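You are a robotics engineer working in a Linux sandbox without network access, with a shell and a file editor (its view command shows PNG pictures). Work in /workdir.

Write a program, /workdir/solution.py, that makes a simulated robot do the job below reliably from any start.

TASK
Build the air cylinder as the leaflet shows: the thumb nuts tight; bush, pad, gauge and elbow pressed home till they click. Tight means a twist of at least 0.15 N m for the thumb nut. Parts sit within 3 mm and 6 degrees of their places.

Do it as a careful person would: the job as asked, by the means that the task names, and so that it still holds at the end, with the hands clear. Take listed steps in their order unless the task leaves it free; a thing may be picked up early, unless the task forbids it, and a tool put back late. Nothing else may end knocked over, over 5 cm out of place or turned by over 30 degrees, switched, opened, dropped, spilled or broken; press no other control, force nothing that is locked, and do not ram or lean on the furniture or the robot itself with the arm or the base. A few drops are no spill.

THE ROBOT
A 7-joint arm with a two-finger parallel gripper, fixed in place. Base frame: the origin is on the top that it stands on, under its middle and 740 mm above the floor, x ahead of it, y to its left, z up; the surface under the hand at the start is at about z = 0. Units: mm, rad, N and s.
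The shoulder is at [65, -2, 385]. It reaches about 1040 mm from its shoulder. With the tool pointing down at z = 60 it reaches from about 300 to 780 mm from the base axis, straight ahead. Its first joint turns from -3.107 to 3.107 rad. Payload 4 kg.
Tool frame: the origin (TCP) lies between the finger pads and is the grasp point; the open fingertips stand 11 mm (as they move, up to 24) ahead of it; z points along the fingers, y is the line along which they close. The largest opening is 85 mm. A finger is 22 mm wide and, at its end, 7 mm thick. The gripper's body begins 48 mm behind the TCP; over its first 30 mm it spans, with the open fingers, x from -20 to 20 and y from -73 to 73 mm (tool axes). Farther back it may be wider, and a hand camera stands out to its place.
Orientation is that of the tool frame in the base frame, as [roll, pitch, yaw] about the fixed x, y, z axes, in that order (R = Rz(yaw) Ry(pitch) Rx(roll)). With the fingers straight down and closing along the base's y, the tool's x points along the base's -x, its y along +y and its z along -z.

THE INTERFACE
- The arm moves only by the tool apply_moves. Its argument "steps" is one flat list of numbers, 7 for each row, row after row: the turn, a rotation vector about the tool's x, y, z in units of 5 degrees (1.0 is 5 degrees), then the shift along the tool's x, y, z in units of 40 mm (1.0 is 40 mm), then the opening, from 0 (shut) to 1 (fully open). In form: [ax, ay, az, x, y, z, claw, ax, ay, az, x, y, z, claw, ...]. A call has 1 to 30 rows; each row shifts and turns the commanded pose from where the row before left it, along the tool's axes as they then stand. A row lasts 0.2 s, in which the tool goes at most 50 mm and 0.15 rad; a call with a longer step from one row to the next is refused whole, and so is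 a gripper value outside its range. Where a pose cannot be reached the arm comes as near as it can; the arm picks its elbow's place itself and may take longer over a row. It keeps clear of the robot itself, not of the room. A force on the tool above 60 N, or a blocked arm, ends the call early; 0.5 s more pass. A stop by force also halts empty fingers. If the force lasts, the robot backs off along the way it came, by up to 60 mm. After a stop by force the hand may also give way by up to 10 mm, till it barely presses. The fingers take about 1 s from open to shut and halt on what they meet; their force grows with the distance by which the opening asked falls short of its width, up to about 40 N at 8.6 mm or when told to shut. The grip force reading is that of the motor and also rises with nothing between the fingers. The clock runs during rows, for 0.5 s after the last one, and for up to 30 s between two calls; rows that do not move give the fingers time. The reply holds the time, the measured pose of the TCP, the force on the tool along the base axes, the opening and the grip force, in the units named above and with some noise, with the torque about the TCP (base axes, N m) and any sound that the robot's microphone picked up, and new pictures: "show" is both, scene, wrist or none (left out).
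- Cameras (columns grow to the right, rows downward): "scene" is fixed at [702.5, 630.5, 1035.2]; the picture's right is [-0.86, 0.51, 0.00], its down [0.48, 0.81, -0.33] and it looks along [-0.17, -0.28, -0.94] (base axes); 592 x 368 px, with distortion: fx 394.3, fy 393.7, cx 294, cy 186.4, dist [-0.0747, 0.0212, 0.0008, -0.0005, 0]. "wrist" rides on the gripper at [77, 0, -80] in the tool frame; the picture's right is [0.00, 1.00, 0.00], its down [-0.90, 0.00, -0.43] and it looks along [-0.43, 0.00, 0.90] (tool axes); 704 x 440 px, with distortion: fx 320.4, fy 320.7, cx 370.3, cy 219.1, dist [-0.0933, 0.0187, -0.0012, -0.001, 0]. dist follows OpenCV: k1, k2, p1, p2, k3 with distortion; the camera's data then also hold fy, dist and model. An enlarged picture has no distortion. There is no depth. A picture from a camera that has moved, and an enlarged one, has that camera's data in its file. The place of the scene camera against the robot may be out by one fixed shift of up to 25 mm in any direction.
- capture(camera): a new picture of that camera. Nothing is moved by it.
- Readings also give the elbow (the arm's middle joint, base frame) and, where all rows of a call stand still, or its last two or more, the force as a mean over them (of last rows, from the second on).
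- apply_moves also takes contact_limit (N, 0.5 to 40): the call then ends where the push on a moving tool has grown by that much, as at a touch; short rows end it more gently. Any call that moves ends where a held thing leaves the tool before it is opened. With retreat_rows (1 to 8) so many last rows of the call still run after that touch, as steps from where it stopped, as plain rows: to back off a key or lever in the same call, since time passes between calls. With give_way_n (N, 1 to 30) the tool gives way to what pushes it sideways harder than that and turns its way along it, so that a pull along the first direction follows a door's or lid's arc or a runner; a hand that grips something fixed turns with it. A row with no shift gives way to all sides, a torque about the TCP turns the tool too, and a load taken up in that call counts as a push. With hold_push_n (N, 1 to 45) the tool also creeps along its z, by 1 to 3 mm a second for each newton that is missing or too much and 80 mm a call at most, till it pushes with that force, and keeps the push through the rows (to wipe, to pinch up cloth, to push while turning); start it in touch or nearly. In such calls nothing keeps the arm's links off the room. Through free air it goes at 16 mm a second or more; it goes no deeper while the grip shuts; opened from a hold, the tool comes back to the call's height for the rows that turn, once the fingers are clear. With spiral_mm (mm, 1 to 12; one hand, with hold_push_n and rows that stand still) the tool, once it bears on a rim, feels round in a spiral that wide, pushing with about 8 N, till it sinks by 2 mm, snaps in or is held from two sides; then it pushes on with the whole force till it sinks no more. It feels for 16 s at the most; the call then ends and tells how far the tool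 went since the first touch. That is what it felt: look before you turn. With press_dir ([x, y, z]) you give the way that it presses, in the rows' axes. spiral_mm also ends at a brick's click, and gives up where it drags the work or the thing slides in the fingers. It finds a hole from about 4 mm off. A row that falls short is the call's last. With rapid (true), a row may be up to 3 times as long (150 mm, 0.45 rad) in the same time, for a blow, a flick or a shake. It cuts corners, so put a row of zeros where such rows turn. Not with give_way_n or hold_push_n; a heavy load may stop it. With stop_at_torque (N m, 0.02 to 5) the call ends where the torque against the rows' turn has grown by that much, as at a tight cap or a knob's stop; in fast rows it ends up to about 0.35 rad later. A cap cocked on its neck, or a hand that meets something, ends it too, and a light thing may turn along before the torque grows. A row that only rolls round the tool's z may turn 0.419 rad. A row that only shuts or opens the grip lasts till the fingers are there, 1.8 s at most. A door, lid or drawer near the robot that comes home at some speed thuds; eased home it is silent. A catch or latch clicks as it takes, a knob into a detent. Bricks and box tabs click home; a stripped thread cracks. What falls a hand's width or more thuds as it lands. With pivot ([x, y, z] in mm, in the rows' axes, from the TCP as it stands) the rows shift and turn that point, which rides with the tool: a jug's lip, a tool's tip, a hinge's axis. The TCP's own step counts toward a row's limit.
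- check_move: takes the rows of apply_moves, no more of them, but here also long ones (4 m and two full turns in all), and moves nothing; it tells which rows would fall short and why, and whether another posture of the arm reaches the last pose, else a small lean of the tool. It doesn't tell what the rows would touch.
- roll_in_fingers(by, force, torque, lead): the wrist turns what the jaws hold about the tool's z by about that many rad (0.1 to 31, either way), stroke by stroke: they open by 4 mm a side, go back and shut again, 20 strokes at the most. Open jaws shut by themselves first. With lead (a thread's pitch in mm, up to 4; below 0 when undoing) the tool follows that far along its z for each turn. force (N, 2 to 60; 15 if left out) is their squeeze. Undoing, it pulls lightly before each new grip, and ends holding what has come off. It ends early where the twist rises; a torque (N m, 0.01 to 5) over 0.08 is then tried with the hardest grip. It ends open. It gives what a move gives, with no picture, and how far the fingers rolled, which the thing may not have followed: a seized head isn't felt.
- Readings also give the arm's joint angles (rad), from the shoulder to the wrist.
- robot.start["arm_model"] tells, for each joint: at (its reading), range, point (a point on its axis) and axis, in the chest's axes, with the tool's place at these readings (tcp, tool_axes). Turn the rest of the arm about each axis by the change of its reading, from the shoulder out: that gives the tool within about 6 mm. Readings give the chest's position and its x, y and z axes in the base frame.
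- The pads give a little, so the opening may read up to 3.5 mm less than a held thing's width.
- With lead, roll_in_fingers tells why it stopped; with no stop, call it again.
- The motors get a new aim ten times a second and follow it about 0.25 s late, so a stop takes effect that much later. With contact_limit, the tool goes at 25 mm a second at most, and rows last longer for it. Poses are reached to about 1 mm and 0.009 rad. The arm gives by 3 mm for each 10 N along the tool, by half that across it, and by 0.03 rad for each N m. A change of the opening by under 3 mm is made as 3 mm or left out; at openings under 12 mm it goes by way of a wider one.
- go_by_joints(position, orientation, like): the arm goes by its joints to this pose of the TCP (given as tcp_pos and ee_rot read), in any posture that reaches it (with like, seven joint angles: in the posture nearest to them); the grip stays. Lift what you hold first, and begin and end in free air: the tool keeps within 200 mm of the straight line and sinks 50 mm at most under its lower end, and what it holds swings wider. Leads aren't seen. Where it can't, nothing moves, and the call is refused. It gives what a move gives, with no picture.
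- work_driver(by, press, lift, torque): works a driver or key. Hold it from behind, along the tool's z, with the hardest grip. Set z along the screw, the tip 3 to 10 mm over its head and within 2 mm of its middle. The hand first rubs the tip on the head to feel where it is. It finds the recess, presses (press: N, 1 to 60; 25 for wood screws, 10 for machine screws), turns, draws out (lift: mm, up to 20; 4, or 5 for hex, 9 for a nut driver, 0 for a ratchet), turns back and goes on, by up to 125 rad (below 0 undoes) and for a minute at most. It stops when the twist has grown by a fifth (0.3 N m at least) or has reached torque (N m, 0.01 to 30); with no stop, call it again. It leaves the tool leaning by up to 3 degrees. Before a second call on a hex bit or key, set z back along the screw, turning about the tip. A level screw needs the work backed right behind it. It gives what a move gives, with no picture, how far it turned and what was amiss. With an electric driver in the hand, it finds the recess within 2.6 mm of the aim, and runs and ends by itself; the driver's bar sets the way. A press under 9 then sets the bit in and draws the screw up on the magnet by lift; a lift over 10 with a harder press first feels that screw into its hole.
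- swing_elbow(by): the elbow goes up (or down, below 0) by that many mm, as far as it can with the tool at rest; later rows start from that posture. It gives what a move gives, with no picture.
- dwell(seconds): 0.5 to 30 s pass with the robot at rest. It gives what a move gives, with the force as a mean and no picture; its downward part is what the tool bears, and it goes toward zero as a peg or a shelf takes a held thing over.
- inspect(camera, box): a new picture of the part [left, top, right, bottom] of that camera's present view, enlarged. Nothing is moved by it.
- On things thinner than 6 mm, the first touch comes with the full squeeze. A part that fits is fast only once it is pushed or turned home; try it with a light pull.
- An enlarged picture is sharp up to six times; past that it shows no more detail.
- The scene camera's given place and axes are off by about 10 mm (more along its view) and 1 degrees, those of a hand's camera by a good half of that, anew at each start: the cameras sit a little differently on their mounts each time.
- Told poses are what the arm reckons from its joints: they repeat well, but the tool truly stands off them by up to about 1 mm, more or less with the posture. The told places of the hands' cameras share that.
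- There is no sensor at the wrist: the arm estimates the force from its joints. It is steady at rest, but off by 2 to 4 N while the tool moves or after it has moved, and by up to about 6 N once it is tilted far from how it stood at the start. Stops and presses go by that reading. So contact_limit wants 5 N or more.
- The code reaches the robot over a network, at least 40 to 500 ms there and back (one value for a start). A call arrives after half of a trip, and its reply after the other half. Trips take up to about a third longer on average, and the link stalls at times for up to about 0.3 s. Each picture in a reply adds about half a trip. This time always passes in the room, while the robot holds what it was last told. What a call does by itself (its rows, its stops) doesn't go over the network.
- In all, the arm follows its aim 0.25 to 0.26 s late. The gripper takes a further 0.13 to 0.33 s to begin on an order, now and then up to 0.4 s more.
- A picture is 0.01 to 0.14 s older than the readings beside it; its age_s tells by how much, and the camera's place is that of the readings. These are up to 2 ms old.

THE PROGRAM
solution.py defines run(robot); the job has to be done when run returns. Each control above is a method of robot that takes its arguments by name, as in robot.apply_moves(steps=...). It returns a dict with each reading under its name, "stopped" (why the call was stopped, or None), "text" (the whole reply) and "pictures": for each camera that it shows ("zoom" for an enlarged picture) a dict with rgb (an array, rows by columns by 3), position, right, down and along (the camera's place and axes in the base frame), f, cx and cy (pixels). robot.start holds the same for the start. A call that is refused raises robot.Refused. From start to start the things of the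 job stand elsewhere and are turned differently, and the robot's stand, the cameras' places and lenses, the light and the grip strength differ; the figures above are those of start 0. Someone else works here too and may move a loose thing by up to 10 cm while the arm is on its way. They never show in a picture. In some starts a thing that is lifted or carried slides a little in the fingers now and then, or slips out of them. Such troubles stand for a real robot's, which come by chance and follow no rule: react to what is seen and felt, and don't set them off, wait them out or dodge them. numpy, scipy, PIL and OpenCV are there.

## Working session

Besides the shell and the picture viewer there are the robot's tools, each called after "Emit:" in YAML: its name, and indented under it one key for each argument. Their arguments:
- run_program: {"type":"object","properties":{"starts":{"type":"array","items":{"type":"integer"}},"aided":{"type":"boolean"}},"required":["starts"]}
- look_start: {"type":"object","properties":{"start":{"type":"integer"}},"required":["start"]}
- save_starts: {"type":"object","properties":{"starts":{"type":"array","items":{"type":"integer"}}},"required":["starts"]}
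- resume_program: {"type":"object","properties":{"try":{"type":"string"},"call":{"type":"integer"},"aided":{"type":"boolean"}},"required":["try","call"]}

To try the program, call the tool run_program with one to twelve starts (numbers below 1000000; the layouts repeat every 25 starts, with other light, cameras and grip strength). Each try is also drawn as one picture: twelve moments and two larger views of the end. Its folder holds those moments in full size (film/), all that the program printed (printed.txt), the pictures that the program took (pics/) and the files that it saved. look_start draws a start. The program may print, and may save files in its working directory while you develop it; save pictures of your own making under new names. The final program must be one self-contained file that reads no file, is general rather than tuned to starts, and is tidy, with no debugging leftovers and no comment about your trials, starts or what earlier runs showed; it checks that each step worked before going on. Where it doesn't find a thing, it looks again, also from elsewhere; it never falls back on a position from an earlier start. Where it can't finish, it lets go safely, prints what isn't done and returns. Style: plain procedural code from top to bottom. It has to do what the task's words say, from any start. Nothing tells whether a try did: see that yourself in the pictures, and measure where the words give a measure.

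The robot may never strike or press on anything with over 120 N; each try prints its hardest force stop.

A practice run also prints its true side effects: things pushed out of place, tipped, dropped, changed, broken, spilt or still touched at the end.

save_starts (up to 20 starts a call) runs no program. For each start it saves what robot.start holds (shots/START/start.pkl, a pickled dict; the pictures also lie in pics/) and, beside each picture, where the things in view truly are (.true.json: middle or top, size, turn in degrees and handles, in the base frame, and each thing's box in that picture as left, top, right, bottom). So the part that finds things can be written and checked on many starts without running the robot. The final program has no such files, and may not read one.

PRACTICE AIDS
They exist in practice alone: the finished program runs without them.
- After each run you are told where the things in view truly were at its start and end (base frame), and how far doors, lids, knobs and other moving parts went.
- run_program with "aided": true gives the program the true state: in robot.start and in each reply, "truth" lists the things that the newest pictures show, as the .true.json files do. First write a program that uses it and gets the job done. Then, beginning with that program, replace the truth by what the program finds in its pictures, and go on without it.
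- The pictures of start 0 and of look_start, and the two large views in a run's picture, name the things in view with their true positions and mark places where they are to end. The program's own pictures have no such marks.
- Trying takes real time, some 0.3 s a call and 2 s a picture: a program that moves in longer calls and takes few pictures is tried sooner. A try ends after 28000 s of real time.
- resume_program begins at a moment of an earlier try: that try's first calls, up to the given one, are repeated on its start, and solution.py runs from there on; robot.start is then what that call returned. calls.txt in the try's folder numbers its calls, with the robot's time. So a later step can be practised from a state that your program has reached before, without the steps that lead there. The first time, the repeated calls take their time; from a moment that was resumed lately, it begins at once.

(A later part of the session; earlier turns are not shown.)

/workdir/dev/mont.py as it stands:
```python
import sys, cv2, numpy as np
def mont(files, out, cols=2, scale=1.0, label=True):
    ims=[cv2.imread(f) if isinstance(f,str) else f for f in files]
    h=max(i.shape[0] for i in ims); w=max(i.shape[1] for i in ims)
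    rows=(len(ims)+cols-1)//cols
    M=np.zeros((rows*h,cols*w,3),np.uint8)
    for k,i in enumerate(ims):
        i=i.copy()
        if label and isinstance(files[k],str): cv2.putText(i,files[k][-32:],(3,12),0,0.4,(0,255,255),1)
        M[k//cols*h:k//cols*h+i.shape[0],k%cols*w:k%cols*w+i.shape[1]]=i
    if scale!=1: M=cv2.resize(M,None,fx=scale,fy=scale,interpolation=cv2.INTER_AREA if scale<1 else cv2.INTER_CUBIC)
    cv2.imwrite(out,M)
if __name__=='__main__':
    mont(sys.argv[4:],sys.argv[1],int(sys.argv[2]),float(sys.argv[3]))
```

```bash
cd /workdir && cat src/p5_plan.py
```

```text
# ---------------------------------------------------------------- planning how to hold a part

LIES = [(0, 0), (0, PI), (PI, 0), (PI, PI)]


def grips(kind):
    """Ways to hold a part: the tool's poses in the part's frame, the widths held, and costs."""
    if ('grips', kind) not in S:
        found, body = [], cloud(kind)
        body = body[body[:, 1] > -19.3] if kind == 'elbow' else body
        for (width, low, high, base), slant in itertools.product(GRIPS[kind], np.radians(np.arange(-180, 180, 15))):
            tip, axis = fingertip(width), np.outer(np.arange(low + 0.25, high, 0.5), Z)
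            boxes = hand_boxes(width + 2)[:11]
            for x, z in itertools.product(np.arange(-9, 10, 3), np.arange(high + 5, low - 6, -1 - (high - low) // 13)):
                T = frame((x, 0, z), Y * slant) @ DOWN @ frame(-tip * Z)
                p = apply(inv(T), axis)
                on = (abs(p[:, 0]) < 10.5) & (p[:, 2] < tip - 0.5) & (p[:, 2] > tip - 30)
                if on.sum() >= 9 and gap(base @ T, boxes, body) > 0.6:
                    cost = 15 / min(on.sum(), 40) + abs(p[on, 0].mean()) / 15 + axis[on, 2].mean() / 150
                    found.append((base @ T, width, cost + (width < 15 and kind == 'elbow')))
        S['grips', kind] = [np.array(column) for column in zip(*found)]
    return S['grips', kind]


def twins(kind, T):
    """The poses in which a part looks as it does at T; for a round part, starting from one whose y is level."""
    count = dict(cap=4, elbow=1).get(kind, 24)
    if count == 24:
        level = np.cross(Z, T[:3, 2]) if abs(T[2, 2]) < 0.995 else S['fixture'][:3, 1]
        T = T @ spin(Z, heading(level @ T[:3, :3]) - PI / 2)
    return [T @ spin(Z, a) for a in np.arange(count) * 2 * PI / count]


def lowest(kind, T):
    return apply(T, cloud(kind))[:, 2].min()


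def site(thing, poses, floor, rises, backs=(), margins=(4,), costs=0.0):
    """A place where a part is to be taken or left.

    The part may have any of the poses. The fingertips stay over the floor, and open by one of the margins. The hand
    needs room higher up by each of the rises, and farther back along its fingers by each of the backs."""
    points = obstacles(poses[0][:3, 3], thing)
    return dict(kind=thing['kind'], poses=np.array(poses), floor=floor, rises=rises, backs=backs, margins=margins, costs=costs,
                points=points[np.linalg.norm(points - poses[0][:3, 3], axis=1) < 480], straight=False)


def site_of(thing):
    kind, T = thing['kind'], thing['pose']
    return site(thing, twins(kind, T), max(0, lowest(kind, T) - 0.5), (0, 25), (15, 35, 60), (7, 3))


def seat_site(thing, seat, yaws=(0,)):
    kind = thing['kind']
    arrives, _, let_go, ends = HEIGHTS[kind]
    poses = [T for yaw in yaws for T in twins(kind, frame((let_go - ends) * Z) @ seat @ spin(Z, yaw))]
    floor = dict(nut=126.5, tube=100.5, ring=100.5, spring=100.5).get(kind, 0)
    place = site(thing, poses, floor, np.linspace(0, arrives - let_go + 30, 7), costs=np.minimum(6 * np.abs(yaws), 1.5 + 0.3 * np.abs(yaws)))
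    return dict(place, straight=kind == 'piston')


def bench(thing):
    """A bare place on the table with room to lean the hand either way across it, and that way's heading."""
    spots_, points = S['bare'][::7], obstacles(S['fixture'][:3, 3], thing)
    room = cKDTree(points[:, :2]).query(spots_[:, :2])[0].clip(0, 110)
    appeal = room - abs(np.linalg.norm(spots_, axis=1) - 540) / 5 - np.linalg.norm(spots_ - S['fixture'][:3, 3], axis=1) / 20
    spots_ = spots_[np.argsort(-appeal - S['dice'].uniform(0, 15, len(appeal)))]
    for spot, skew in itertools.product(spots_[:400:4], (0, 0.4, -0.4)):
        yaw = heading(spot - SHOULDER) + PI / 2 + skew
        tools = [frame(spot + 40 * Z, Z * a) @ spin(Y, -1) @ DOWN for a in (yaw, yaw + PI)]
        if postures(tools)[0].max() < 0.5 and min(gap(T, hand_boxes(50), points) for T in tools) > 25:
            return spot, yaw
    return spots_[0], heading(spots_[0]) + PI / 2


def bench_site(thing, tilt, spot, yaw, lies=LIES):
    """The site for putting a part down at a tilt; one that is laid on its side may be let go just over the table."""
    kind, poses, costs = thing['kind'], [], []
    for (turn, roll), drop in itertools.product(lies, (0, 2, 4) if tilt % 180 else (0,)):
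        R = spin(Z, yaw + turn) @ spin(Y, np.radians(tilt)) @ spin(Z, roll)
        T = placed(R, spot - apply(R, middle(kind)) * (1, 1, 0) + (drop - lowest(kind, R)) * Z)
        poses += [T] if tilt % 180 or kind == 'elbow' else [T @ spin(Z, a + roll / 4) for a in (0, 0.4, 1.6, 2)]
        costs += [0.25 * drop] * (len(poses) - len(costs))
    return site(thing, poses, 0, (0, 25, 60), costs=np.array(costs))


def rough_costs(place):
    """For every grip and every pose of the site: the tool's pose, and a cost from its lean, height and wrist roll."""
    holds, widths, _ = grips(place['kind'])
    tools = place['poses'] @ holds[:, None]
    up = tools[..., 2, :3]
    over = (tools[..., 2, 3] - place['floor'] + up[..., 2] * fingertip(widths)[:, None] - abs(up[..., 0]) * 11
            - abs(up[..., 1]) * (widths[:, None] / 2 + 7 + place['margins'][-1]))
    lean = np.arccos((-up[..., 2]).clip(-1, 1))
    fine = (lean < 1.15) & (over > 1.4)
    if place['straight']:
        fine &= (abs(holds[:, :2, 2:]).max((1, 2)) < 1e-6)[:, None]
    costs = np.full(fine.shape, np.inf)
    strains, rolls = postures(tools[fine])
    costs[fine] = (place['costs'] + lean ** 2 + 0.7 / over.clip(1))[fine] + strains + 0.05 * rolls ** 2
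    for T in S['failed']:
        costs += 5 * ((np.linalg.norm(tools[..., :3, 3] - T[:3, 3], axis=-1) < 30)
                      & ((tools[..., :3, :3] * T[:3, :3]).sum((-1, -2)) > 2.88))
    return tools, costs


def crowding(place, tools, widths):
    """A quick cost for how near to other things the fingers and the camera come at many tool poses."""
    balls = [(x, y, z, 3) for x in (-8, 0, 8) for y in (-6.5, 6.5) for z in (-3, -12)]
    balls += [(0, y, z, r) for y, z, r in ((16, -52, 12), (-16, -52, 12), (35, -100, 19), (-35, -100, 19))]
    balls = np.array(balls + [(80, 0, -117, 14), (-43, 0, -123, 12)], float)
    P = balls[:, :3] + widths[:, None, None] / 2 * np.outer(np.sign(balls[:, 1]), Y) + fingertip(widths)[:, None, None] * Z
    P = P @ tools[:, :3, :3].transpose(0, 2, 1) + tools[:, None, :3, 3]
    room = (cKDTree(place['points']).query(P, distance_upper_bound=32)[0] - balls[:, 3]).min(1)
    return np.where((room > 1) & ((P[:, 12:, 2] - balls[12:, 3]).min(1) > 1), 2.5 / room.clip(1, 10), np.inf)


def checked(place, tool, width):
    """The true cost of crowding for one tool pose, and the opening with which it is least."""
    way = [frame(rise * Z) @ tool for rise in place['rises']] + [tool @ frame(-back * Z) for back in place['backs']]
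    options = []
    for margin in place['margins']:
        boxes, least = np.vstack([hand_boxes(width + 2 * margin), hand_boxes(width)[:2]]), 10
        for number, T in enumerate(way):
            room = min(gap(T, boxes, place['points']), clearance(T, boxes[2:-2], place['points'][:0]))
            least = min(least, room + number if room > 1.2 else 0)
            if not least:
                break
        options.append((2.5 / least + 0.1 * (place['margins'][0] - margin) if least else np.inf, width + 2 * margin))
        if least > 6:
            break
    return min(options)


def best_move(start, end):
    """The cheapest grip that works at both sites, as the width held and the tool pose and opening at each; or None."""
    holds, widths, own = grips(start['kind'])
    sites, openings = (start, end), {}
    tools, rough = zip(*map(rough_costs, sites))
    costs = [c.copy() for c in rough]
    for side in (1, 0):
        k = np.isfinite(costs[side]) & np.isfinite(costs[1 - side].min(1))[:, None]
        costs[side][k] += crowding(sites[side], tools[side][k], widths[k.nonzero()[0]])
    for _ in range(900):
        totals = own + costs[0].min(1) + costs[1].min(1)
        if np.isinf(totals.min()):
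            return None
        g = totals.argmin()
        keys = [(side, g, costs[side][g].argmin()) for side in (0, 1)]
        if all(key in openings for key in keys):
            take, leave = [dict(tool=tools[side][g, i], pose=sites[side]['poses'][i], opening=openings[side, g, i])
                           for side, g, i in keys]
            return dict(take=take, leave=leave, width=widths[g], cost=totals.min())
        side, g, i = next(key for key in keys if key not in openings)
        extra, openings[side, g, i] = checked(sites[side], tools[side][g, i], widths[g])
        costs[side][g, i] = rough[side][g, i] + extra - 0.1
        for side, g, i in openings:
            costs[side][g, i] -= 0.01
    return None


def askew(pose, seat):
    return heading((inv(seat) @ pose)[:3, 0])


def stands_in(thing, seat):
    """Whether a part stands in its seat, though perhaps not yet home or facing the right way."""
    kind, off = thing['kind'], inv(seat) @ thing['pose']
    highest = ENGAGED[kind] - HEIGHTS[kind][3] if kind in ENGAGED else 3
    return np.hypot(*off[:2, 3]) < 2.5 and -3 < off[2, 3] < highest and off[2, 2] > 0.99


def beside_outlet(hand, pose, side, points):
    """The pose in which the shut fingertips, turned as given, touch one side of the elbow's outlet; None without room."""
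    if 'outlet' not in S:
        S['outlet'] = skin(SHAPES['elbow'][:4], 1.5)[0]
    boxes, T = hand_boxes(0), placed(hand, apply(pose, (0, -18, 23.5))) @ frame(-fingertip(0) * Z)
    push = 1e-9 - side * pose[:3, 0] @ T[:3, :3]
    a, b = ((end - apply(inv(T) @ pose, S['outlet'])) / push for end in (boxes[1, 0], boxes[0, 1]))
    near, far = np.minimum(a, b).max(1), np.maximum(a, b)
    last = far[np.where(far.min(1) > near, far.min(1), -np.inf).argmax()]
    way = [frame(side * last.min() * pose[:3, 0] + rise * Z) @ T for rise in (0, 20, 40)]
    fine = abs(push[last.argmin()]) > 0.55 and postures(way)[0].max() < 1 and all(gap(T, boxes, points) > 2 for T in way)
    return way[0] if fine else None


def swivel_stroke(elbow, seat, yaw):
    """The longest way along which the fingertips can push the outlet of the elbow in its port from a yaw to the front."""
    side, points, longest = np.sign(yaw), obstacles(seat[:3, 3], elbow), []
    poses = [seat @ spin(Z, side * k * PI / 12) for k in range(int(abs(yaw) * 12 / PI + 1.7), -1, -1)]
    for lean, bearing, twist in itertools.product((0.15, 0.3, 0.43), (0, -0.6, 0.6, -PI / 2), np.arange(4) * PI / 2):
        hand = seat @ spin(Z, bearing) @ spin(Y, lean) @ spin(Z, twist) @ DOWN
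        way = list(itertools.takewhile(lambda T: T is not None, (beside_outlet(hand, pose, side, points) for pose in poses)))
        if len(way) > max(2, len(longest)) and not any(np.allclose(T, way[0]) for T in S['failed']):
            longest = way
        if len(longest) == len(poses):
            break
    return longest


def port_site(elbow, seat):
    """The elbow may go into its port facing any way from which it can then be brought to the front."""
    if 'yaws' not in S:
        S['yaws'] = [0, -PI / 12, PI / 12] + [yaw for side in (1, -1) for yaw in itertools.takewhile(
            lambda yaw: swivel_stroke(elbow, seat, yaw), side * np.arange(2, 13) * PI / 12)]
    if stands_in(elbow, seat):
        off = abs(askew(elbow['pose'], seat))
        return seat_site(elbow, seat, [0] + [yaw for yaw in np.arange(-12, 12) * PI / 12 if 0 < abs(yaw) < off - 0.15])
    return seat_site(elbow, seat, S['yaws'])


def handy_lies(elbow, port, spot):
    """The ways in which the elbow can lie at a spot so that one grip takes it from there into its port."""
    pose, lies = elbow['pose'], []
    for lie in LIES:
        elbow['pose'] = bench_site(elbow, 94, *spot, [lie])['poses'][0]
        lies += [lie] if best_move(site_of(elbow), port) else []
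    elbow['pose'] = pose
    return lies


def plan_move(thing, seat):
    """The next move for a part: to its seat if one grip will do, else to where it is handier to take."""
    kind, start, end = thing['kind'], site_of(thing), None
    if seat is not None:
        yaw = askew(thing['pose'], seat)
        way = kind == 'elbow' and stands_in(thing, seat) and abs(yaw) > 0.3 and swivel_stroke(thing, seat, yaw)
        if way:
            return dict(to='front', way=way, side=np.sign(yaw))
        end = port_site(thing, seat) if kind == 'elbow' else seat_site(thing, seat)
        move = best_move(start, end)
        if move:
            return dict(move, to='port' if kind == 'elbow' and abs(askew(move['leave']['pose'], seat)) > 0.01 else 'seat')
    spots_ = [bench(thing) for _ in range(3 if kind == 'elbow' and end else 1)]
    lies, spot = max(((handy_lies(thing, end, spot) if len(spots_) > 1 else LIES, spot) for spot in spots_), key=lambda o: len(o[0]))
    for tilt in dict(elbow=[94, 180], cap=[0], piston=[0, 98]).get(kind, [0, 90, 180]):
        move = best_move(start, bench_site(thing, tilt, *spot, lies if tilt == 94 and lies else LIES))
        if move:
            return dict(move, to='bench')
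    poses = [spin(Z, yaw) @ placed(T, (0, 0, 0)) for yaw in np.arange(12) * PI / 6 for T in start['poses'][::6]]
    move = best_move(start, site(thing, [placed(R, spot[0] - lowest(kind, R) * Z) for R in poses], 0, (0, 25, 60)))
    return move and dict(move, to='bench')


def fingertips_on(point, shift, points):
    """The most upright pose of the shut fingertips on a point from which they have room to make a shift; or None."""
    boxes, options = hand_boxes(0), [(-np.inf, None)]
    for lean, bearing, twist in itertools.product(np.arange(7) * 0.19, np.arange(24) * PI / 12, np.arange(4) * PI / 2):
        R = spin(Z, bearing) @ spin(Y, lean) @ spin(Z, twist) @ DOWN
        T = placed(R, point) @ frame(np.sign(R[2, :3].round(3)) * (11, 6.8, 0) - fingertip(0) * Z)
        way = [frame(step) @ T for step in (0 * Z, shift / 2, shift, 25 * Z)]
        if 1 - lean > max(merit_ for merit_, _ in options) and postures(way)[0].max() < 0.5:
            room = min(gap(U, boxes, points) for U in way)
            options += [(min(room, 6) / 6 - lean, T)] if room > 0.4 and not any(np.allclose(T, U, atol=0.1) for U in S['failed']) else []
    return max(options, key=lambda option: option[0])[1]


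def plan_drag(thing):
    """How the fingertips, pressed on a part that no grip reaches, can draw it to a handier place."""
    pose, body = thing['pose'], apply(thing['pose'], cloud(thing['kind']))
    centre, points, offers = body.mean(0), obstacles(body.mean(0), thing), []
    walls, bare = cKDTree(points[points[:, 2] > body[:, 2].min() + 3]), cKDTree(S['bare'])
    for way, length in itertools.product(circle(20), (45, 90)):
        rooms = [walls.query(body + step * way)[0].min() for step in (0, 5, *range(15, length + 1, 15))]
        end = centre + length * way
        if min(rooms) > min(2, rooms[0] - 0.5):
            offers.append((min(rooms[-1], 50) - max(0, np.linalg.norm(end) - 750) / 2 - bare.query(end)[0] / 2 - length / 5, length * way))
    crest, moves = body[body[:, 2] > body[np.linalg.norm((body - centre)[:, :2], axis=1) < 14, 2].max() - 1], []
    for _, shift in sorted(offers, key=lambda offer: -offer[0])[:10]:
        near = crest[np.argsort(np.linalg.norm(crest - centre + 4 * unit(shift), axis=1))[:3]]
        tool = fingertips_on(near.mean(0), shift, points)
        if tool is not None:
            thing['pose'] = frame(shift) @ pose
            handy, thing['pose'] = plan_move(thing, None), pose
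            moves.insert(0 if handy else len(moves), dict(to='open', tool=tool, shift=shift))
            if handy:
                break
    return moves[0] if moves else None
```

```bash
cd /workdir && cat src/p6_hand.py
```

```text
# ---------------------------------------------------------------- looking closely

def two_views(point, size):
    """Pictures of a point from two sides."""
    views, outward = [], heading(point - SHOULDER)
    side = 1 if S['joints'][6] > 0 else -1
    bearing = outward + side * (0.8 if np.linalg.norm(point[:2]) < 700 else 1.5)
    for slope in (0.8, 0.45):
        if look_from(point, Z + slope * spin(Z, bearing)[:3, 0], 170 + 0.6 * size):
            views.append(picture(point, size))
            bearing = heading(camera(views[-1])[:3, 3] - point)
        bearing -= np.sign(wrap(bearing - outward) + 1e-9) * (1.7 if np.linalg.norm(point[:2]) < 700 else -1.7)
    return views


def settled(kind, T, views):
    """The pose with its better end up, and set exactly on end if it nearly is."""
    if kind in EITHER_END_UP and T[2, 2] < 0:
        T = T @ frame(height(kind) * Z, PI * X)
    if abs(T[2, 2]) > np.cos(0.03 + 1.2 / np.ptp(cloud(kind), axis=0).max()):
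        centre = apply(T, middle(kind))
        T = frame(centre) @ swing(T[:3, 2], Z * np.sign(T[2, 2])) @ frame(-centre) @ T
        T = fit(views, SHAPES[kind], T, (2, 2, 2, 1e-4, 1e-4, 0.1), middle(kind), (0.8, 0.5))[0]
    return T


def locate(thing):
    """Measures a loose part where it was last seen, or finds it near there; returns whether it did."""
    kind, point = thing['kind'], apply(thing['pose'], Z * height(thing['kind']) / 2)
    others = [t for t in S['things'] if t is not thing]
    for size, radius in ((70 + height(kind), 30 + height(kind) / 2), (340, 170)):
        views = two_views(point, size)
        if not views:
            continue
        found = search(kind, views, spots(views, point, radius), 3) + [rate(kind, thing['pose'], views)]
        found = [f for f in found if not any(overlap(kind, f[1], t['kind'], t['pose']) for t in others)]
        score, T = max(found, key=lambda f: f[0], default=(0, None))
        keep(f"locate{_D['calls']}", views=views, kind=kind, found=found)
        note('locate', kind, size, [round(float(f[0]), 2) for f in sorted(found, key=lambda f: -f[0])[:4]])
        if score > (0.8 if kind == 'barrel' else 1.0):
            thing['pose'] = settled(kind, T, views)
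            note('  at', thing['pose'][:3, 3], 'tilt', np.degrees(angle_between(T[:3, 2], Z)), 'low', lowest(kind, thing['pose']), 'moved', apply(T, Z * height(kind) / 2) - point)
            if radius < 170 and np.linalg.norm(apply(T, Z * height(kind) / 2) - point) < 25:
                return True
            return locate(thing)
    return False


def measure_load():
    """Measures how the held part sits in the fingers; returns the picture."""
    thing = S['held']
    kind, grip = thing['kind'], thing['grip']
    view = picture(apply(S['tool'] @ grip, Z * height(kind) / 2), 75 + 0.8 * np.ptp(cloud(kind), axis=0).max())
    own = dict(view, tool=np.eye(4))
    slack = (0.1 if kind == 'spring' else 1, 0.2, 2, 0.004, 0.05, 0.1 if kind == 'cap' else 0.004)
    pivot = apply(inv(grip), Z * (fingertip(S['width']) - 6))
    first = fit([own], SHAPES[kind], grip, slack, pivot)
    guess = climb(kind, np.array([grip] * 8), [own], (3, 0.3, 4), (0.01, 0.15, 0.1 if kind == 'cap' else 0.01), 12)[0][0]
    second = fit([own], SHAPES[kind], guess, slack, pivot)
    T, agreement = second if second[1] > first[1] + 0.04 + 0.015 * np.linalg.norm((second[0] - grip)[:3, 3]) else first
    keep(f"load{_D['calls']}", views=[view], kind=kind, grip=grip, found=T)
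    note('load', kind, first[1], second[1], 'shift', apply(T, pivot) - apply(grip, pivot), 'turn', np.degrees(turn_of(T @ inv(grip))), 'w', S['width'])
    if agreement > 0.35:
        thing['grip'] = T
    return view


def built():
    """The fixture with the parts that are fitted."""
    return [s for t in S['things'] if t['fitted'] for s in moved(SHAPES[t['kind']], t['pose'])]


def drift(views, screens=()):
    """The small shift that puts the fixture and what is fitted to it where these pictures show them."""
    T, agreement = fit(views, built(), np.eye(4), (1, 1, 0.3, 1e-4, 1e-4, 1e-4), S['fixture'][:3, 3], (1.5, 0.8, 0.5), screens)
    note('drift', apply(T, S['fixture'][:3, 3]) - S['fixture'][:3, 3], agreement)
    return T


# ---------------------------------------------------------------- taking and leaving

def raised(T, by):
    return frame(by * Z) @ T


def set_opening(opening):
    follow([], opening, rest=1)


def pick(thing, move):
    """Grips the part and lifts it; returns whether it is in the hand."""
    kind, take = thing['kind'], move['take']
    before = take['tool'] @ frame(-60 * Z)
    if not reach(before, take['opening'], 2, take['tool']):
        note('no way to', before[:3, 3])
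        S['failed'].append(take['tool'])
        return False
    view = picture(apply(take['pose'], Z * height(kind) / 2), 60 + np.ptp(cloud(kind), axis=0).max())
    T, agreement = fit([view], SHAPES[kind], take['pose'], (2, 2, 0.2, 1e-3, 1e-3, 1e-3), middle(kind))
    shift = (T - take['pose'])[:3, 3]
    note('pick', kind, 'agree', agreement, 'merit', merit(kind, T[None], [view])[0], 'shift', shift, 'open', take['opening'])
    if agreement < 0.3 or np.linalg.norm(shift) > 3:
        return False
    goal = frame(shift) @ take['tool']
    follow([goal @ frame(-25 * Z)], rest=1)
    follow([goal], rest=1, contact_limit=8)
    short = (inv(S['tool']) @ goal)[2, 3]
    if short > 2.5:
        tips = [(x, y, fingertip(S['width'])) for x in (-8, 0, 8) for y in (-S['width'] / 2 - 4, S['width'] / 2 + 4)]
        S['clutter'] = np.vstack([S['clutter'], apply(S['tool'], tips)])
        follow([before])
        return False
    grip = inv(take['tool']) @ take['pose']
    grip[[0, 2], 3] = (inv(S['tool']) @ frame(shift) @ take['pose'])[[0, 2], 3]
    set_opening(0)
    note('gripped', S['width'], 'of', move['width'], 'off', (inv(goal) @ S['tool'])[:3, 3], _D['reply']['finger_force'])
    if not -4.5 < S['width'] - move['width'] < 2.5:
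        S['failed'].append(take['tool'])
        set_opening(take['opening'])
        follow([before])
        return False
    S['held'] = thing
    thing.update(grip=grip, width=S['width'], source=take)
    if follow([raised(S['tool'], 12)], stride=5, contact_limit=20):
        let_go(take['opening'], 40)
        return False
    follow([raised(S['tool'], 14), raised(S['tool'], 14) @ frame(-30 * Z)], stride=15)
    return True


def unload():
    """Notes that the held part stays where it now is."""
    thing, S['held'] = S['held'], None
    if thing:
        thing['pose'] = S['tool'] @ thing['grip']


def let_go(opening, by):
    """Opens the fingers and raises the hand."""
    unload()
    set_opening(opening)
    follow([raised(S['tool'], 12)], stride=6)
    follow([raised(S['tool'], by)])


def steer(goal):
    """Brings the tool to a pose close by as exactly as the arm allows."""
    for _ in range(3):
        follow([goal], stride=15, rest=1)
        if np.linalg.norm((S['tool'] - goal)[:3, 3]) < 0.45:
            break


def put_down(thing, leave):
    """Sets the held part on the table."""
    above = raised(leave['tool'], 25)
    if not reach(above, None, 2, leave['tool']):
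        S['failed'].append(leave['tool'])
        raise RuntimeError('there is no way to put the part down')
    measure_load()
    goal = leave['pose'] @ inv(thing['grip'])
    steer(raised(goal, 10))
    follow([raised(goal, -0.5)], rest=1, contact_limit=6)
    let_go(leave['opening'], 50)


def downward():
    """Straight down, in the tool's axes."""
    return (-S['tool'][2, :3]).tolist()


def drag(thing, tool, shift):
    """Draws a part over the table under the shut fingertips."""
    S['failed'].append(tool)
    if reach(raised(tool, 25), 0, 1, tool):
        steer(raised(tool, 8))
        follow([raised(tool, -5)], stride=3, rest=1, contact_limit=6)
        follow([], rest=4, hold_push_n=7, press_dir=downward())
        note('drag from', (S['tool'] - tool)[:3, 3], S['force'], shift)
        follow([frame(shift) @ S['tool']], stride=3, contact_limit=18)
        note('dragged', (S['tool'] - tool)[:3, 3], S['force'])
        thing['pose'] = frame((S['tool'] - tool)[:3, 3] * (0.8, 0.8, 0)) @ thing['pose']
        follow([raised(S['tool'], 30)], stride=8)


# ---------------------------------------------------------------- fitting and fastening

def insert(thing, leave, push):
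    """Lines the held part up over its seat and lowers it till it meets something; returns the seat as it then sees it."""
    kind = thing['kind']
    arrives, enters, stops, _ = HEIGHTS[kind]
    pose, engaged = raised(leave['pose'], -stops), ENGAGED.get(kind, stops + 1.7)
    if reach(raised(pose, arrives) @ inv(thing['grip']), None, 1, leave['tool']):
        if arrives > enters + 20:
            measure_load()
        for attempt in range(5):
            steer(raised(pose, enters + 7) @ inv(thing['grip']))
            view = measure_load()
            here = drift([view], moved(SHAPES[kind], S['tool'] @ thing['grip'])) @ pose
            here = frame(0.4 * attempt * spin(Z, 2.4 * attempt)[:3, 0]) @ here
            steer(raised(here, enters + 4) @ inv(thing['grip']))
            note('lined', (S['tool'] @ thing['grip'] - raised(here, enters + 4))[:3, 3], 'F', S['force'])
            follow([raised(here, stops - 1) @ inv(thing['grip'])], stride=4, rest=1, contact_limit=8)
            note('lowered to', level(here), 'of', stops, 'off', (S['tool'] @ thing['grip'] - here)[:2, 3], 'F', S['force'])
            if level(here) > engaged and kind in PRESSED and (attempt or arrives < 50):
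                follow([], rest=3, hold_push_n=push, spiral_mm=4, press_dir=downward())
                note('spiral to', level(here), 'off', (S['tool'] @ thing['grip'] - here)[:2, 3], _brief(_D['reply']))
            if level(here) < engaged:
                return here
            follow([raised(S['tool'], max(0, enters + 3 - level(here)))], stride=8)
    S['failed'].append(leave['tool'])
    raise RuntimeError(f'the {kind} was not brought into its seat')


def level(base):
    """How high the held part's foot is over a pose."""
    return (inv(base) @ S['tool'] @ S['held']['grip'])[2, 3]


def roll_rows(by, pace, opening):
    count = int(abs(by) / pace) + 1
    return [0, 0, float(np.degrees(by / count)) / 5, 0, 0, 0, opening / WIDEST] * count


def free_roll(most):
    """How far, up to a limit, the arm can roll the tool from where it stands."""
    for by in np.linspace(most, 0, 7):
        if arm_follows([S['tool'] @ spin(Z, a) for a in np.linspace(0, by, 12)]):
            return by
    return 0.0


def on_nut(place, yaw):
    """The tool's pose for holding a nut whose foot is at that place, with the knuckles over the piston rod."""
    tips = max(place[2] + 10.5, S['fixture'][2, 3] + 127.5)
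    return frame((*place[:2], tips + fingertip(22)), Z * yaw) @ DOWN


def take_hold(nut):
    """Sets the open fingers round a nut on its rod and rolls them back; returns how far they can roll from there."""
    place, points = nut['pose'][:3, 3], obstacles(nut['pose'][:3, 3], nut)
    tools = [on_nut(place, yaw) for yaw in np.arange(12) * PI / 6]
    strains, rolls = postures(tools)
    for k in np.argsort(strains + abs(rolls))[:5]:
        if gap(tools[k], hand_boxes(31), points) > 1 and reach(raised(tools[k], 45), 31, 1, tools[k]):
            steer(raised(tools[k], 16))
            if follow([tools[k]], stride=5, contact_limit=10):
                continue
            ahead = free_roll(1.8)
            back = free_roll(ahead - 3.6)
            call('apply_moves', steps=roll_rows(back, 0.4, 31))
            if ahead - back > 1.2:
                return ahead - back
    raise RuntimeError('a nut cannot be reached')


def run_down(nut):
    """Spins a nut down its rod by the turns that it has left to go, stroke by stroke, in a light grip."""
    count = int(2 * PI * nut['turns'] / take_hold(nut)) + 1
    by = 2 * PI * nut['turns'] / count
    for stroke in range(count):
        lead = PITCH * by / (2 * PI)
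        sink = S['tool'][2, 3] - on_nut(nut['pose'][:3, 3] - lead * Z, 0)[2, 3]
        rows = roll_rows(0, 1, 31) + roll_rows(-by * (stroke > 0), 0.4, 31) + [0, 0, 0, 0, 0, float(sink) / 80, 31 / WIDEST]
        stopped = call('apply_moves', steps=rows + roll_rows(0, 1, 19) + roll_rows(by, 0.4, 19))['stopped']
        note('stroke', by, S['tool'][:3, 3], S['width'], S['force'], S['joints'])
        if stopped or S['width'] < 20.3:
            break
        nut.update(pose=raised(nut['pose'], -lead), turns=nut['turns'] - by / (2 * PI))
    let_go(31, 35)
    if nut['turns'] > 0.01:
        raise RuntimeError('the nut did not run down')


def tighten(nut):
    """Turns a nut in the hardest grip till it resists time after time with the twist wanted; returns the strokes taken."""
    stroke = min(take_hold(nut), 2.8)
    start = on_nut(nut['pose'][:3, 3], heading(S['tool'][:3, 0]))
    for strokes in range(1, 8):
        steer(start)
        set_opening(0)
        follow([S['tool'] @ spin(Z, stroke - 1)], stop_at_torque=2.5 * TIGHT)
        note('  turned', stroke, bool(_D['reply']['stopped']), _D['reply']['torque'][2], S['width'], _D['reply']['finger_force'])
        resisted = 0
        for _ in range(4):
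            call('dwell', seconds=1.5)
            resisted += bool(call('apply_moves', steps=roll_rows(0.25, 0.06, 0), stop_at_torque=TIGHT)['stopped'])
        note('  resisted', resisted, [n for n in _high(call('capture', camera='wrist')) if abs(n[0][0] - nut['pose'][0, 3]) + abs(n[0][1] - nut['pose'][1, 3]) < 9])
        set_opening(31)
        if resisted >= 3:
            break
    let_go(31, 35)
    return strokes


def swivel(elbow, way, side):
    """Pushes the outlet of the elbow, which stands loose in its port, round with the shut fingertips."""
    if not reach(raised(way[0], 40), 0, 1, way[0]):
        S['failed'].append(way[0])
        return
    steer(raised(way[0], 16))
    if follow(way[:1], stride=4, rest=1, contact_limit=8):
        S['failed'].append(way[0])
    else:
        stopped = follow(way[1:], stride=3, rest=2, contact_limit=12)
        note('swivelled', len(way), stopped, (S['tool'] - way[-1])[:3, 3], S['force'])
        nearest = np.argmin([np.linalg.norm(T - S['tool']) for T in way])
        follow([way[max(0, nearest - 1)]], stride=3)
        elbow['pose'] = elbow['pose'] @ spin(Z, -side * max(0, nearest - 1) * PI / 12)
    follow([raised(S['tool'], 40)], stride=10)


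def snapped():
    return 'snap' in S['heard'] or 'click' in S['heard']


def press_home(thing):
    """Presses a part that sits in its seat straight down with the fingertips, till it snaps in."""
    opening = 15 if thing['kind'] == 'bush' else 0
    top = apply(thing['pose'], Z * height(thing['kind']))
    points, boxes = obstacles(top, thing), hand_boxes(opening)
    yaws, slants = np.array(list(itertools.product(np.arange(24) * PI / 12, (0, -0.15, 0.15, -0.35, 0.35)))).T
    tools = [frame(top, Z * yaw) @ DOWN @ spin(Y, slant) @ frame((9 * np.sign(slant), 0, -fingertip(opening)))
             for yaw, slant in zip(yaws, slants)]
    room = np.array([min(gap(raised(T, rise), boxes[2:], points) for rise in (-5, 10, 30)) for T in tools])
    strains, rolls = postures(tools)
    for k in np.argsort(strains + 0.05 * rolls ** 2 + 4 / room.clip(0.1, 12) + 8 * abs(slants))[:4]:
        if room[k] > 1.5 and reach(raised(tools[k], 45), opening, 1, tools[k]):
            steer(raised(tools[k], 6))
            follow([raised(tools[k], -9)], stride=3, contact_limit=8)
            note('touch', (S['tool'] - tools[k])[:3, 3], S['force'], 'room', room[k], 'slant', slants[k])
            follow([], rest=15, hold_push_n=42, press_dir=downward())
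            note('pressed', (S['tool'] - tools[k])[:3, 3], _brief(_D['reply']))
            follow([raised(S['tool'], 8)], stride=4)
            follow([raised(tools[k], 45)], stride=15)
            if snapped():
                return True
    return False


def seen_off(kind, seat):
    """The part's pose against its seat, as pictures show it; None if they do not show it there."""
    for size in (110 + height(kind) / 2, 190):
        views = two_views(apply(seat, Z * height(kind) / 2), size)
        T, agreement = fit(views, SHAPES[kind], seat, (1, 1, 2, 0.02, 0.02, 0.08), middle(kind), screens=built())
        score = agreement + merit(kind, T[None], views)[0]
        keep(f"check_{kind}{_D['calls']}", views=views, kind=kind, seat=seat)
        note('check', kind, len(views), score, (inv(seat) @ T)[:3, 3], np.degrees(turn_of(inv(seat) @ T)))
        if score > 0.6:
            return inv(seat) @ T
    return None
```

```bash
cd /workdir && cat src/p9_run.py; cat /tmp/c.py; cat dev/env.py
```

```text
# ---------------------------------------------------------------- the job

def prepare(robot):
    """Finds the fixture and measures the camera's place on the hand."""
    S.clear()
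    lens = robot.start['pictures']['wrist']
    take_readings(robot.start)
    mount = inv(S['tool']) @ camera_pose(lens)
    S.update({'told mount': mount}, robot=robot, arm=robot.start['arm_model'], lens=lens, mount=mount, opening=WIDEST,
             held=None, swung=False, things=[], mistaken=[], failed=[], heard='', room=skin(STAND, 12)[0], clutter=np.zeros((0, 3)), table=280,
             dice=np.random.default_rng(0))
    unfold_arm()
    scene = robot.start['pictures']['scene']
    furnish(facing_leaflet(upright(find_fixture(scene)), scene))
    straighten_arm()
    S['table'] = 150
    furnish(facing_ports(*calibrate(S['fixture'])))
    S['things'] = [dict(kind='fixture', pose=S['fixture'], fitted=True)]


def seat_of(kind, number=0):
    x, y = RODS[number] if kind == 'nut' else dict(gauge=(-76, 0), elbow=(76, 0)).get(kind, (0, 0))
    return S['fixture'] @ frame((x, y, HEIGHTS[kind][3]))


def loose(kinds):
    """The loose parts of these kinds, the nearest to the fixture first."""
    return sorted((t for t in S['things'] if t['kind'] in kinds and not t['fitted']),
                  key=lambda t: np.linalg.norm((t['pose'] - S['fixture'])[:2, 3]))


def apart(a, b):
    return cKDTree(apply(a['pose'], cloud(a['kind']))).query(apply(b['pose'], cloud(b['kind'])))[0].min()


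def free_hand():
    """Puts down a part that is still held: where it was taken, or else on a bare place."""
    thing = S['held']
    if thing is None:
        return
    leave = thing['source']
    if any(T is leave['tool'] for T in S['failed']):
        spot, R = bench(thing)[0], placed(leave['pose'], (0, 0, 0))
        pose = placed(spin(Z, heading(spot - SHOULDER) - heading(leave['pose'][:3, 3] - SHOULDER)) @ R,
                      spot - lowest(thing['kind'], R) * Z)
        leave = dict(leave, pose=pose, tool=pose @ inv(thing['grip']))
    put_down(thing, leave)


def move_aside(thing):
    """Puts a loose part on a bare place."""
    for _ in range(7):
        try:
            free_hand()
            move = locate(thing) and (plan_move(thing, None) or plan_drag(thing))
            if not move:
                return
            if move['to'] == 'open':
                drag(thing, move['tool'], move['shift'])
            elif pick(thing, move):
                return put_down(thing, move['leave'])
        except RuntimeError as trouble:
            print(f'Trying again: {trouble}.')
            note('TROUBLE', trouble)


def make_room():
    """Moves parts that lean on an earlier one, or that the growing cylinder would put out of reach."""
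    for thing in loose(ORDER[1:]):
        kind, known = thing['kind'], S['things']
        earlier = ORDER[:ORDER.index(kind) + 4 * (kind == 'nut')]
        in_the_way = any(apart(thing, t) < 4 and abs(thing['pose'][2, 2]) < 0.99 and kind == 'piston' for t in loose(earlier))
        if not in_the_way and np.linalg.norm((thing['pose'] - S['fixture'])[:2, 3]) < 140:
            S['things'] = [t for t in known if t is thing or t['kind'] not in earlier]
            S['things'] += [dict(kind=k, pose=seat_of(k, earlier[:i].count(k)), fitted=True) for i, k in enumerate(earlier)]
            move = plan_move(thing, None)
            S['things'], in_the_way = known, not move or move['cost'] > 5
        note('room', kind, in_the_way)
        if in_the_way:
            move_aside(thing)


def next_move(kind, seat):
    """Finds a loose part of this kind, if need be by looking round afresh, and plans its next move (None if in its seat)."""
    for skew in (None, 0.9, -0.9):
        if skew is not None:
            take_stock(survey(skew))
            S['mistaken'] = []
        for thing in loose([kind]):
            if not locate(thing):
                S['mistaken'].append((kind, thing['pose']))
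                continue
            if stands_in(thing, seat) and (kind != 'elbow' or abs(askew(thing['pose'], seat)) < 0.06):
                return thing, None
            move = plan_move(thing, seat)
            for other in [t for t in loose(ORDER) if not move and t is not thing and apart(thing, t) < 45]:
                move_aside(other)
                move = plan_move(thing, seat)
                if move:
                    break
            move = move or plan_drag(thing)
            if move:
                note('plan', move['to'], move.get('cost'), move.get('width'), [round(np.degrees(angle_between(move[k]['tool'][:3, 2], -Z))) for k in ('take', 'leave') if k in move], np.degrees(askew(thing['pose'], seat)))
                return thing, move
    raise LookupError(f'no {kind} was found within reach')


def fasten(thing, seat):
    """Spins or presses a part that stands in its seat; returns whether it is then seen to sit right."""
    kind = thing['kind']
    if kind == 'nut':
        thing['pose'] = placed(seat, [*thing['pose'][:2, 3], seat[2, 3] + 0.1 + PITCH * thing.setdefault('turns', 0)])
        if thing['turns'] > 0.1:
            run_down(thing)
    if kind == 'elbow' and not snapped():
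        off = seen_off(kind, raised(seat, 3))
        if off is None or abs(turn_of(off)[2]) > 0.06:
            return False
    if kind in PRESSED and not press_home(thing):
        return False
    off = seen_off(kind, seat)
    if kind == 'nut' and off is not None and off[2, 3] > 1.5:
        thing['turns'] = (off[2, 3] - 0.7) / PITCH
        return False
    return off is not None and (abs(off[2, 3]) < 3 or kind in PRESSED)


def fit_part(kind, seat):
    """Brings one part into its seat, by way of the table if it has to be turned over or taken anew."""
    S['heard'], S['failed'] = '', []
    for _ in range(14):
        try:
            free_hand()
            thing, move = next_move(kind, seat)
            if move and move['to'] == 'front':
                swivel(thing, move['way'], move['side'])
            elif move and move['to'] == 'open':
                drag(thing, move['tool'], move['shift'])
            elif move:
                if not pick(thing, move):
                    continue
                if move['to'] == 'bench':
                    put_down(thing, move['leave'])
                    continue
                S['heard'], thing['turns'] = '', FREE_TURNS
                base = insert(thing, move['leave'], 12 if move['to'] == 'seat' else 5)
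                let_go(move['leave']['opening'], HEIGHTS[kind][0] - level(base) + 20)
                keep(f"in_{kind}{_D['calls']}", move=move)
            if (move is None or move['to'] == 'seat') and fasten(thing, seat):
                thing.update(pose=placed(seat, [*thing['pose'][:2, 3], seat[2, 3]]) if kind == 'nut' else seat, fitted=True)
                return
        except RuntimeError as trouble:
            print(f'Trying again: {trouble}.')
            note('TROUBLE', trouble)
    raise LookupError(f'the {kind} would not go into its place')


def tighten_nuts():
    """Tightens the nuts crosswise, round after round, till none of them takes more than one stroke."""
    nuts = [t for t in S['things'] if t['kind'] == 'nut' and t['fitted']]
    for rounds in range(1, 7):
        if max([tighten(nut) for nut in nuts]) == 1 and rounds >= 3:
            return True
    return False


def give_up():
    """Sets down whatever is held and draws the hand clear."""
    for _ in range(2):
        try:
            free_hand()
        except RuntimeError as trouble:
            print(f'Trying again: {trouble}.')
    if S['held']:
        follow([raised(S['tool'], -S['tool'][2, 3])], stride=5, contact_limit=6)
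        let_go(S['width'] + 12, 40)


def run(robot):
    left, tight = list(ORDER), False
    try:
        prepare(robot)
        views = survey()
        learn_colours(views)
        take_stock(views)
        S['table'] = 0
        keep('survey', views=views)
        make_room()
        while left:
            kind = left[0]
            fit_part(kind, seat_of(kind, ORDER.count(kind) - left.count(kind)))
            keep(f"done_{kind}{_D['calls']}")
            left.pop(0)
            if kind == 'nut' and 'nut' not in left:
                tight = tighten_nuts()
    except (LookupError, RuntimeError, robot.Refused) as trouble:
        note(_tb.format_exc())
        print(f'Stopped: {trouble}.')
        give_up()
    left += [] if tight else ['tightening the thumb nuts']
    print(f"Not done: {', '.join(left)}." if left else 'The air cylinder is built.')
exec(open('/workdir/dev/env.py').read())
for run,name in (('031_start17','locate134'),('031_start18','locate181')):
    d=state(run,name); S['table']=0
    S['ghost']=np.vstack([apply(seat_of(k,ORDER[:i].count(k)),cloud(k)) for i,k in enumerate(ORDER[:-1])])
    S['clutter']=np.vstack([S['clutter'],S['ghost'][::2]])
    th=loose(['elbow'])[0]; seat=seat_of('elbow')
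    th['pose']=settled('elbow',max(d['found'],key=lambda f:f[0])[1],d['views'])
    print(run,'base',apply(inv(S['fixture']),SHOULDER),'yaws',np.degrees([min(S['yaws']),max(S['yaws'])]),'low',lowest('elbow',th['pose']),'\n',th['pose'][:3])
    print([(t['kind'],apply(inv(S['fixture']),t['pose'][:3,3]).astype(int).tolist()) for t in loose(ORDER)[:5]])
    holds,widths,own=grips('elbow')
    pl=port_site(th,seat); t1,c1=rough_costs(pl)
    st=site_of(th); t0,c0=rough_costs(st); g=np.flatnonzero(np.isfinite(c0[:,0])&np.isfinite(c1.min(1)))
    cr=crowding(st,t0[g,0],widths[g])
    for j,c in zip(g,cr):
        f=np.flatnonzero(np.isfinite(c1[j]))
        print('  ',widths[j],int(np.degrees(angle_between(t0[j,0][:3,2],-Z))),np.isfinite(c),np.isfinite(checked(st,t0[j,0],widths[j])[0]),len(f),[int(np.degrees(S['yaws'][i])) for i in f if np.isfinite(checked(pl,t1[j,i],widths[j])[0])])
    for _ in range(2): sp=bench(th); print(sp,handy_lies(th,pl,sp))
import sys,pickle,glob,json,time,os
sys.path.insert(0,'/workdir/dev')
for _f in sorted(glob.glob('/workdir/src/p*.py')): exec(compile(open(_f).read(),_f,'exec'))
from mont import mont
np.set_printoptions(suppress=True,precision=2,linewidth=170)
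def note(*a): pass
S['dice']=np.random.default_rng(0); S['failed']=[]
def draw(v,items,k=1,step=1.5,img=None):
    im=cv2.resize(v['rgb'][...,::-1].copy(),None,fx=k,fy=k,interpolation=cv2.INTER_CUBIC) if img is None else img
    for shape,T,*col in items:
        C=inv(camera(v))@T
        P,_=outline(shape,inv(C)[:3,3],step)
        for u in (project(v,apply(C,P))+.5)*k-.5:
            if abs(u).max()<4000: cv2.circle(im,(int(u[0]*16),int(u[1]*16)),9,col[0] if col else (255,0,255),-1,cv2.LINE_AA,4)
    return im
def crop(v,items,P,size,out=300,step=1.5):
    Pc=apply(inv(camera(v)),P); k=out/(size*v['f']/Pc[2]); u=project(v,Pc)
    A=np.array([[k,0,out/2-k*u[0]],[0,k,out/2-k*u[1]]])
    w=dict(v,rgb=cv2.warpAffine(v['rgb'],A,(out,out),flags=cv2.INTER_CUBIC if k>1 else cv2.INTER_AREA),f=v['f']*k,centre=v['centre']*k+A[:,2])
    return draw(w,items,1,step)
KIND={'clear barrel':'barrel','piston':'piston','stop tube':'tube','bumper ring':'ring','return spring':'spring','front cap':'cap','thumb nut':'nut','guide bush':'bush','rod pad':'pad','small gauge':'gauge','port elbow':'elbow'}
def load(k):
    d=pickle.load(open(f'/workdir/data/{k}.pkl' if isinstance(k,int) else k,'rb')); S.update(d['S']); S['dice']=np.random.default_rng(0)
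    d['true']=[(KIND[t['name']],np.array(t['centre']),t['tilt'],t['yaw'],t['foot_top_z']) for t in d['truth'].values() if t['name'] in KIND]
    if 'views' in d: learn_colours(d['views'])
    return d
def state(run,name):
    run=glob.glob(f'/workdir/runs/{run}*')[0] if not run.startswith('/') else run
    base=sorted(glob.glob(run+'/survey.pkl')+glob.glob(run+'/done_*.pkl'))
    if base: S.update(pickle.load(open(base[0],'rb'))['S'])
    d=pickle.load(open(f'{run}/{name}.pkl','rb')); S.update(d['S']); S['dice']=np.random.default_rng(0); S['heard']=''; S.setdefault('failed',[])
    return d
def ik_to(goal):
    j=S['joints'].copy()
    for g in between(S['tool'],goal,60):
        for _ in range(3):
            T,points,axes=links(j); J=np.c_[np.cross(axes,T[:3,3]-points),axes].T
            j=j+J.T@np.linalg.solve(J@J.T+1e-6*np.eye(6),np.r_[(g-T)[:3,3],turn_of(g@inv(T))])
    S['joints'],S['tool']=j,goal
```

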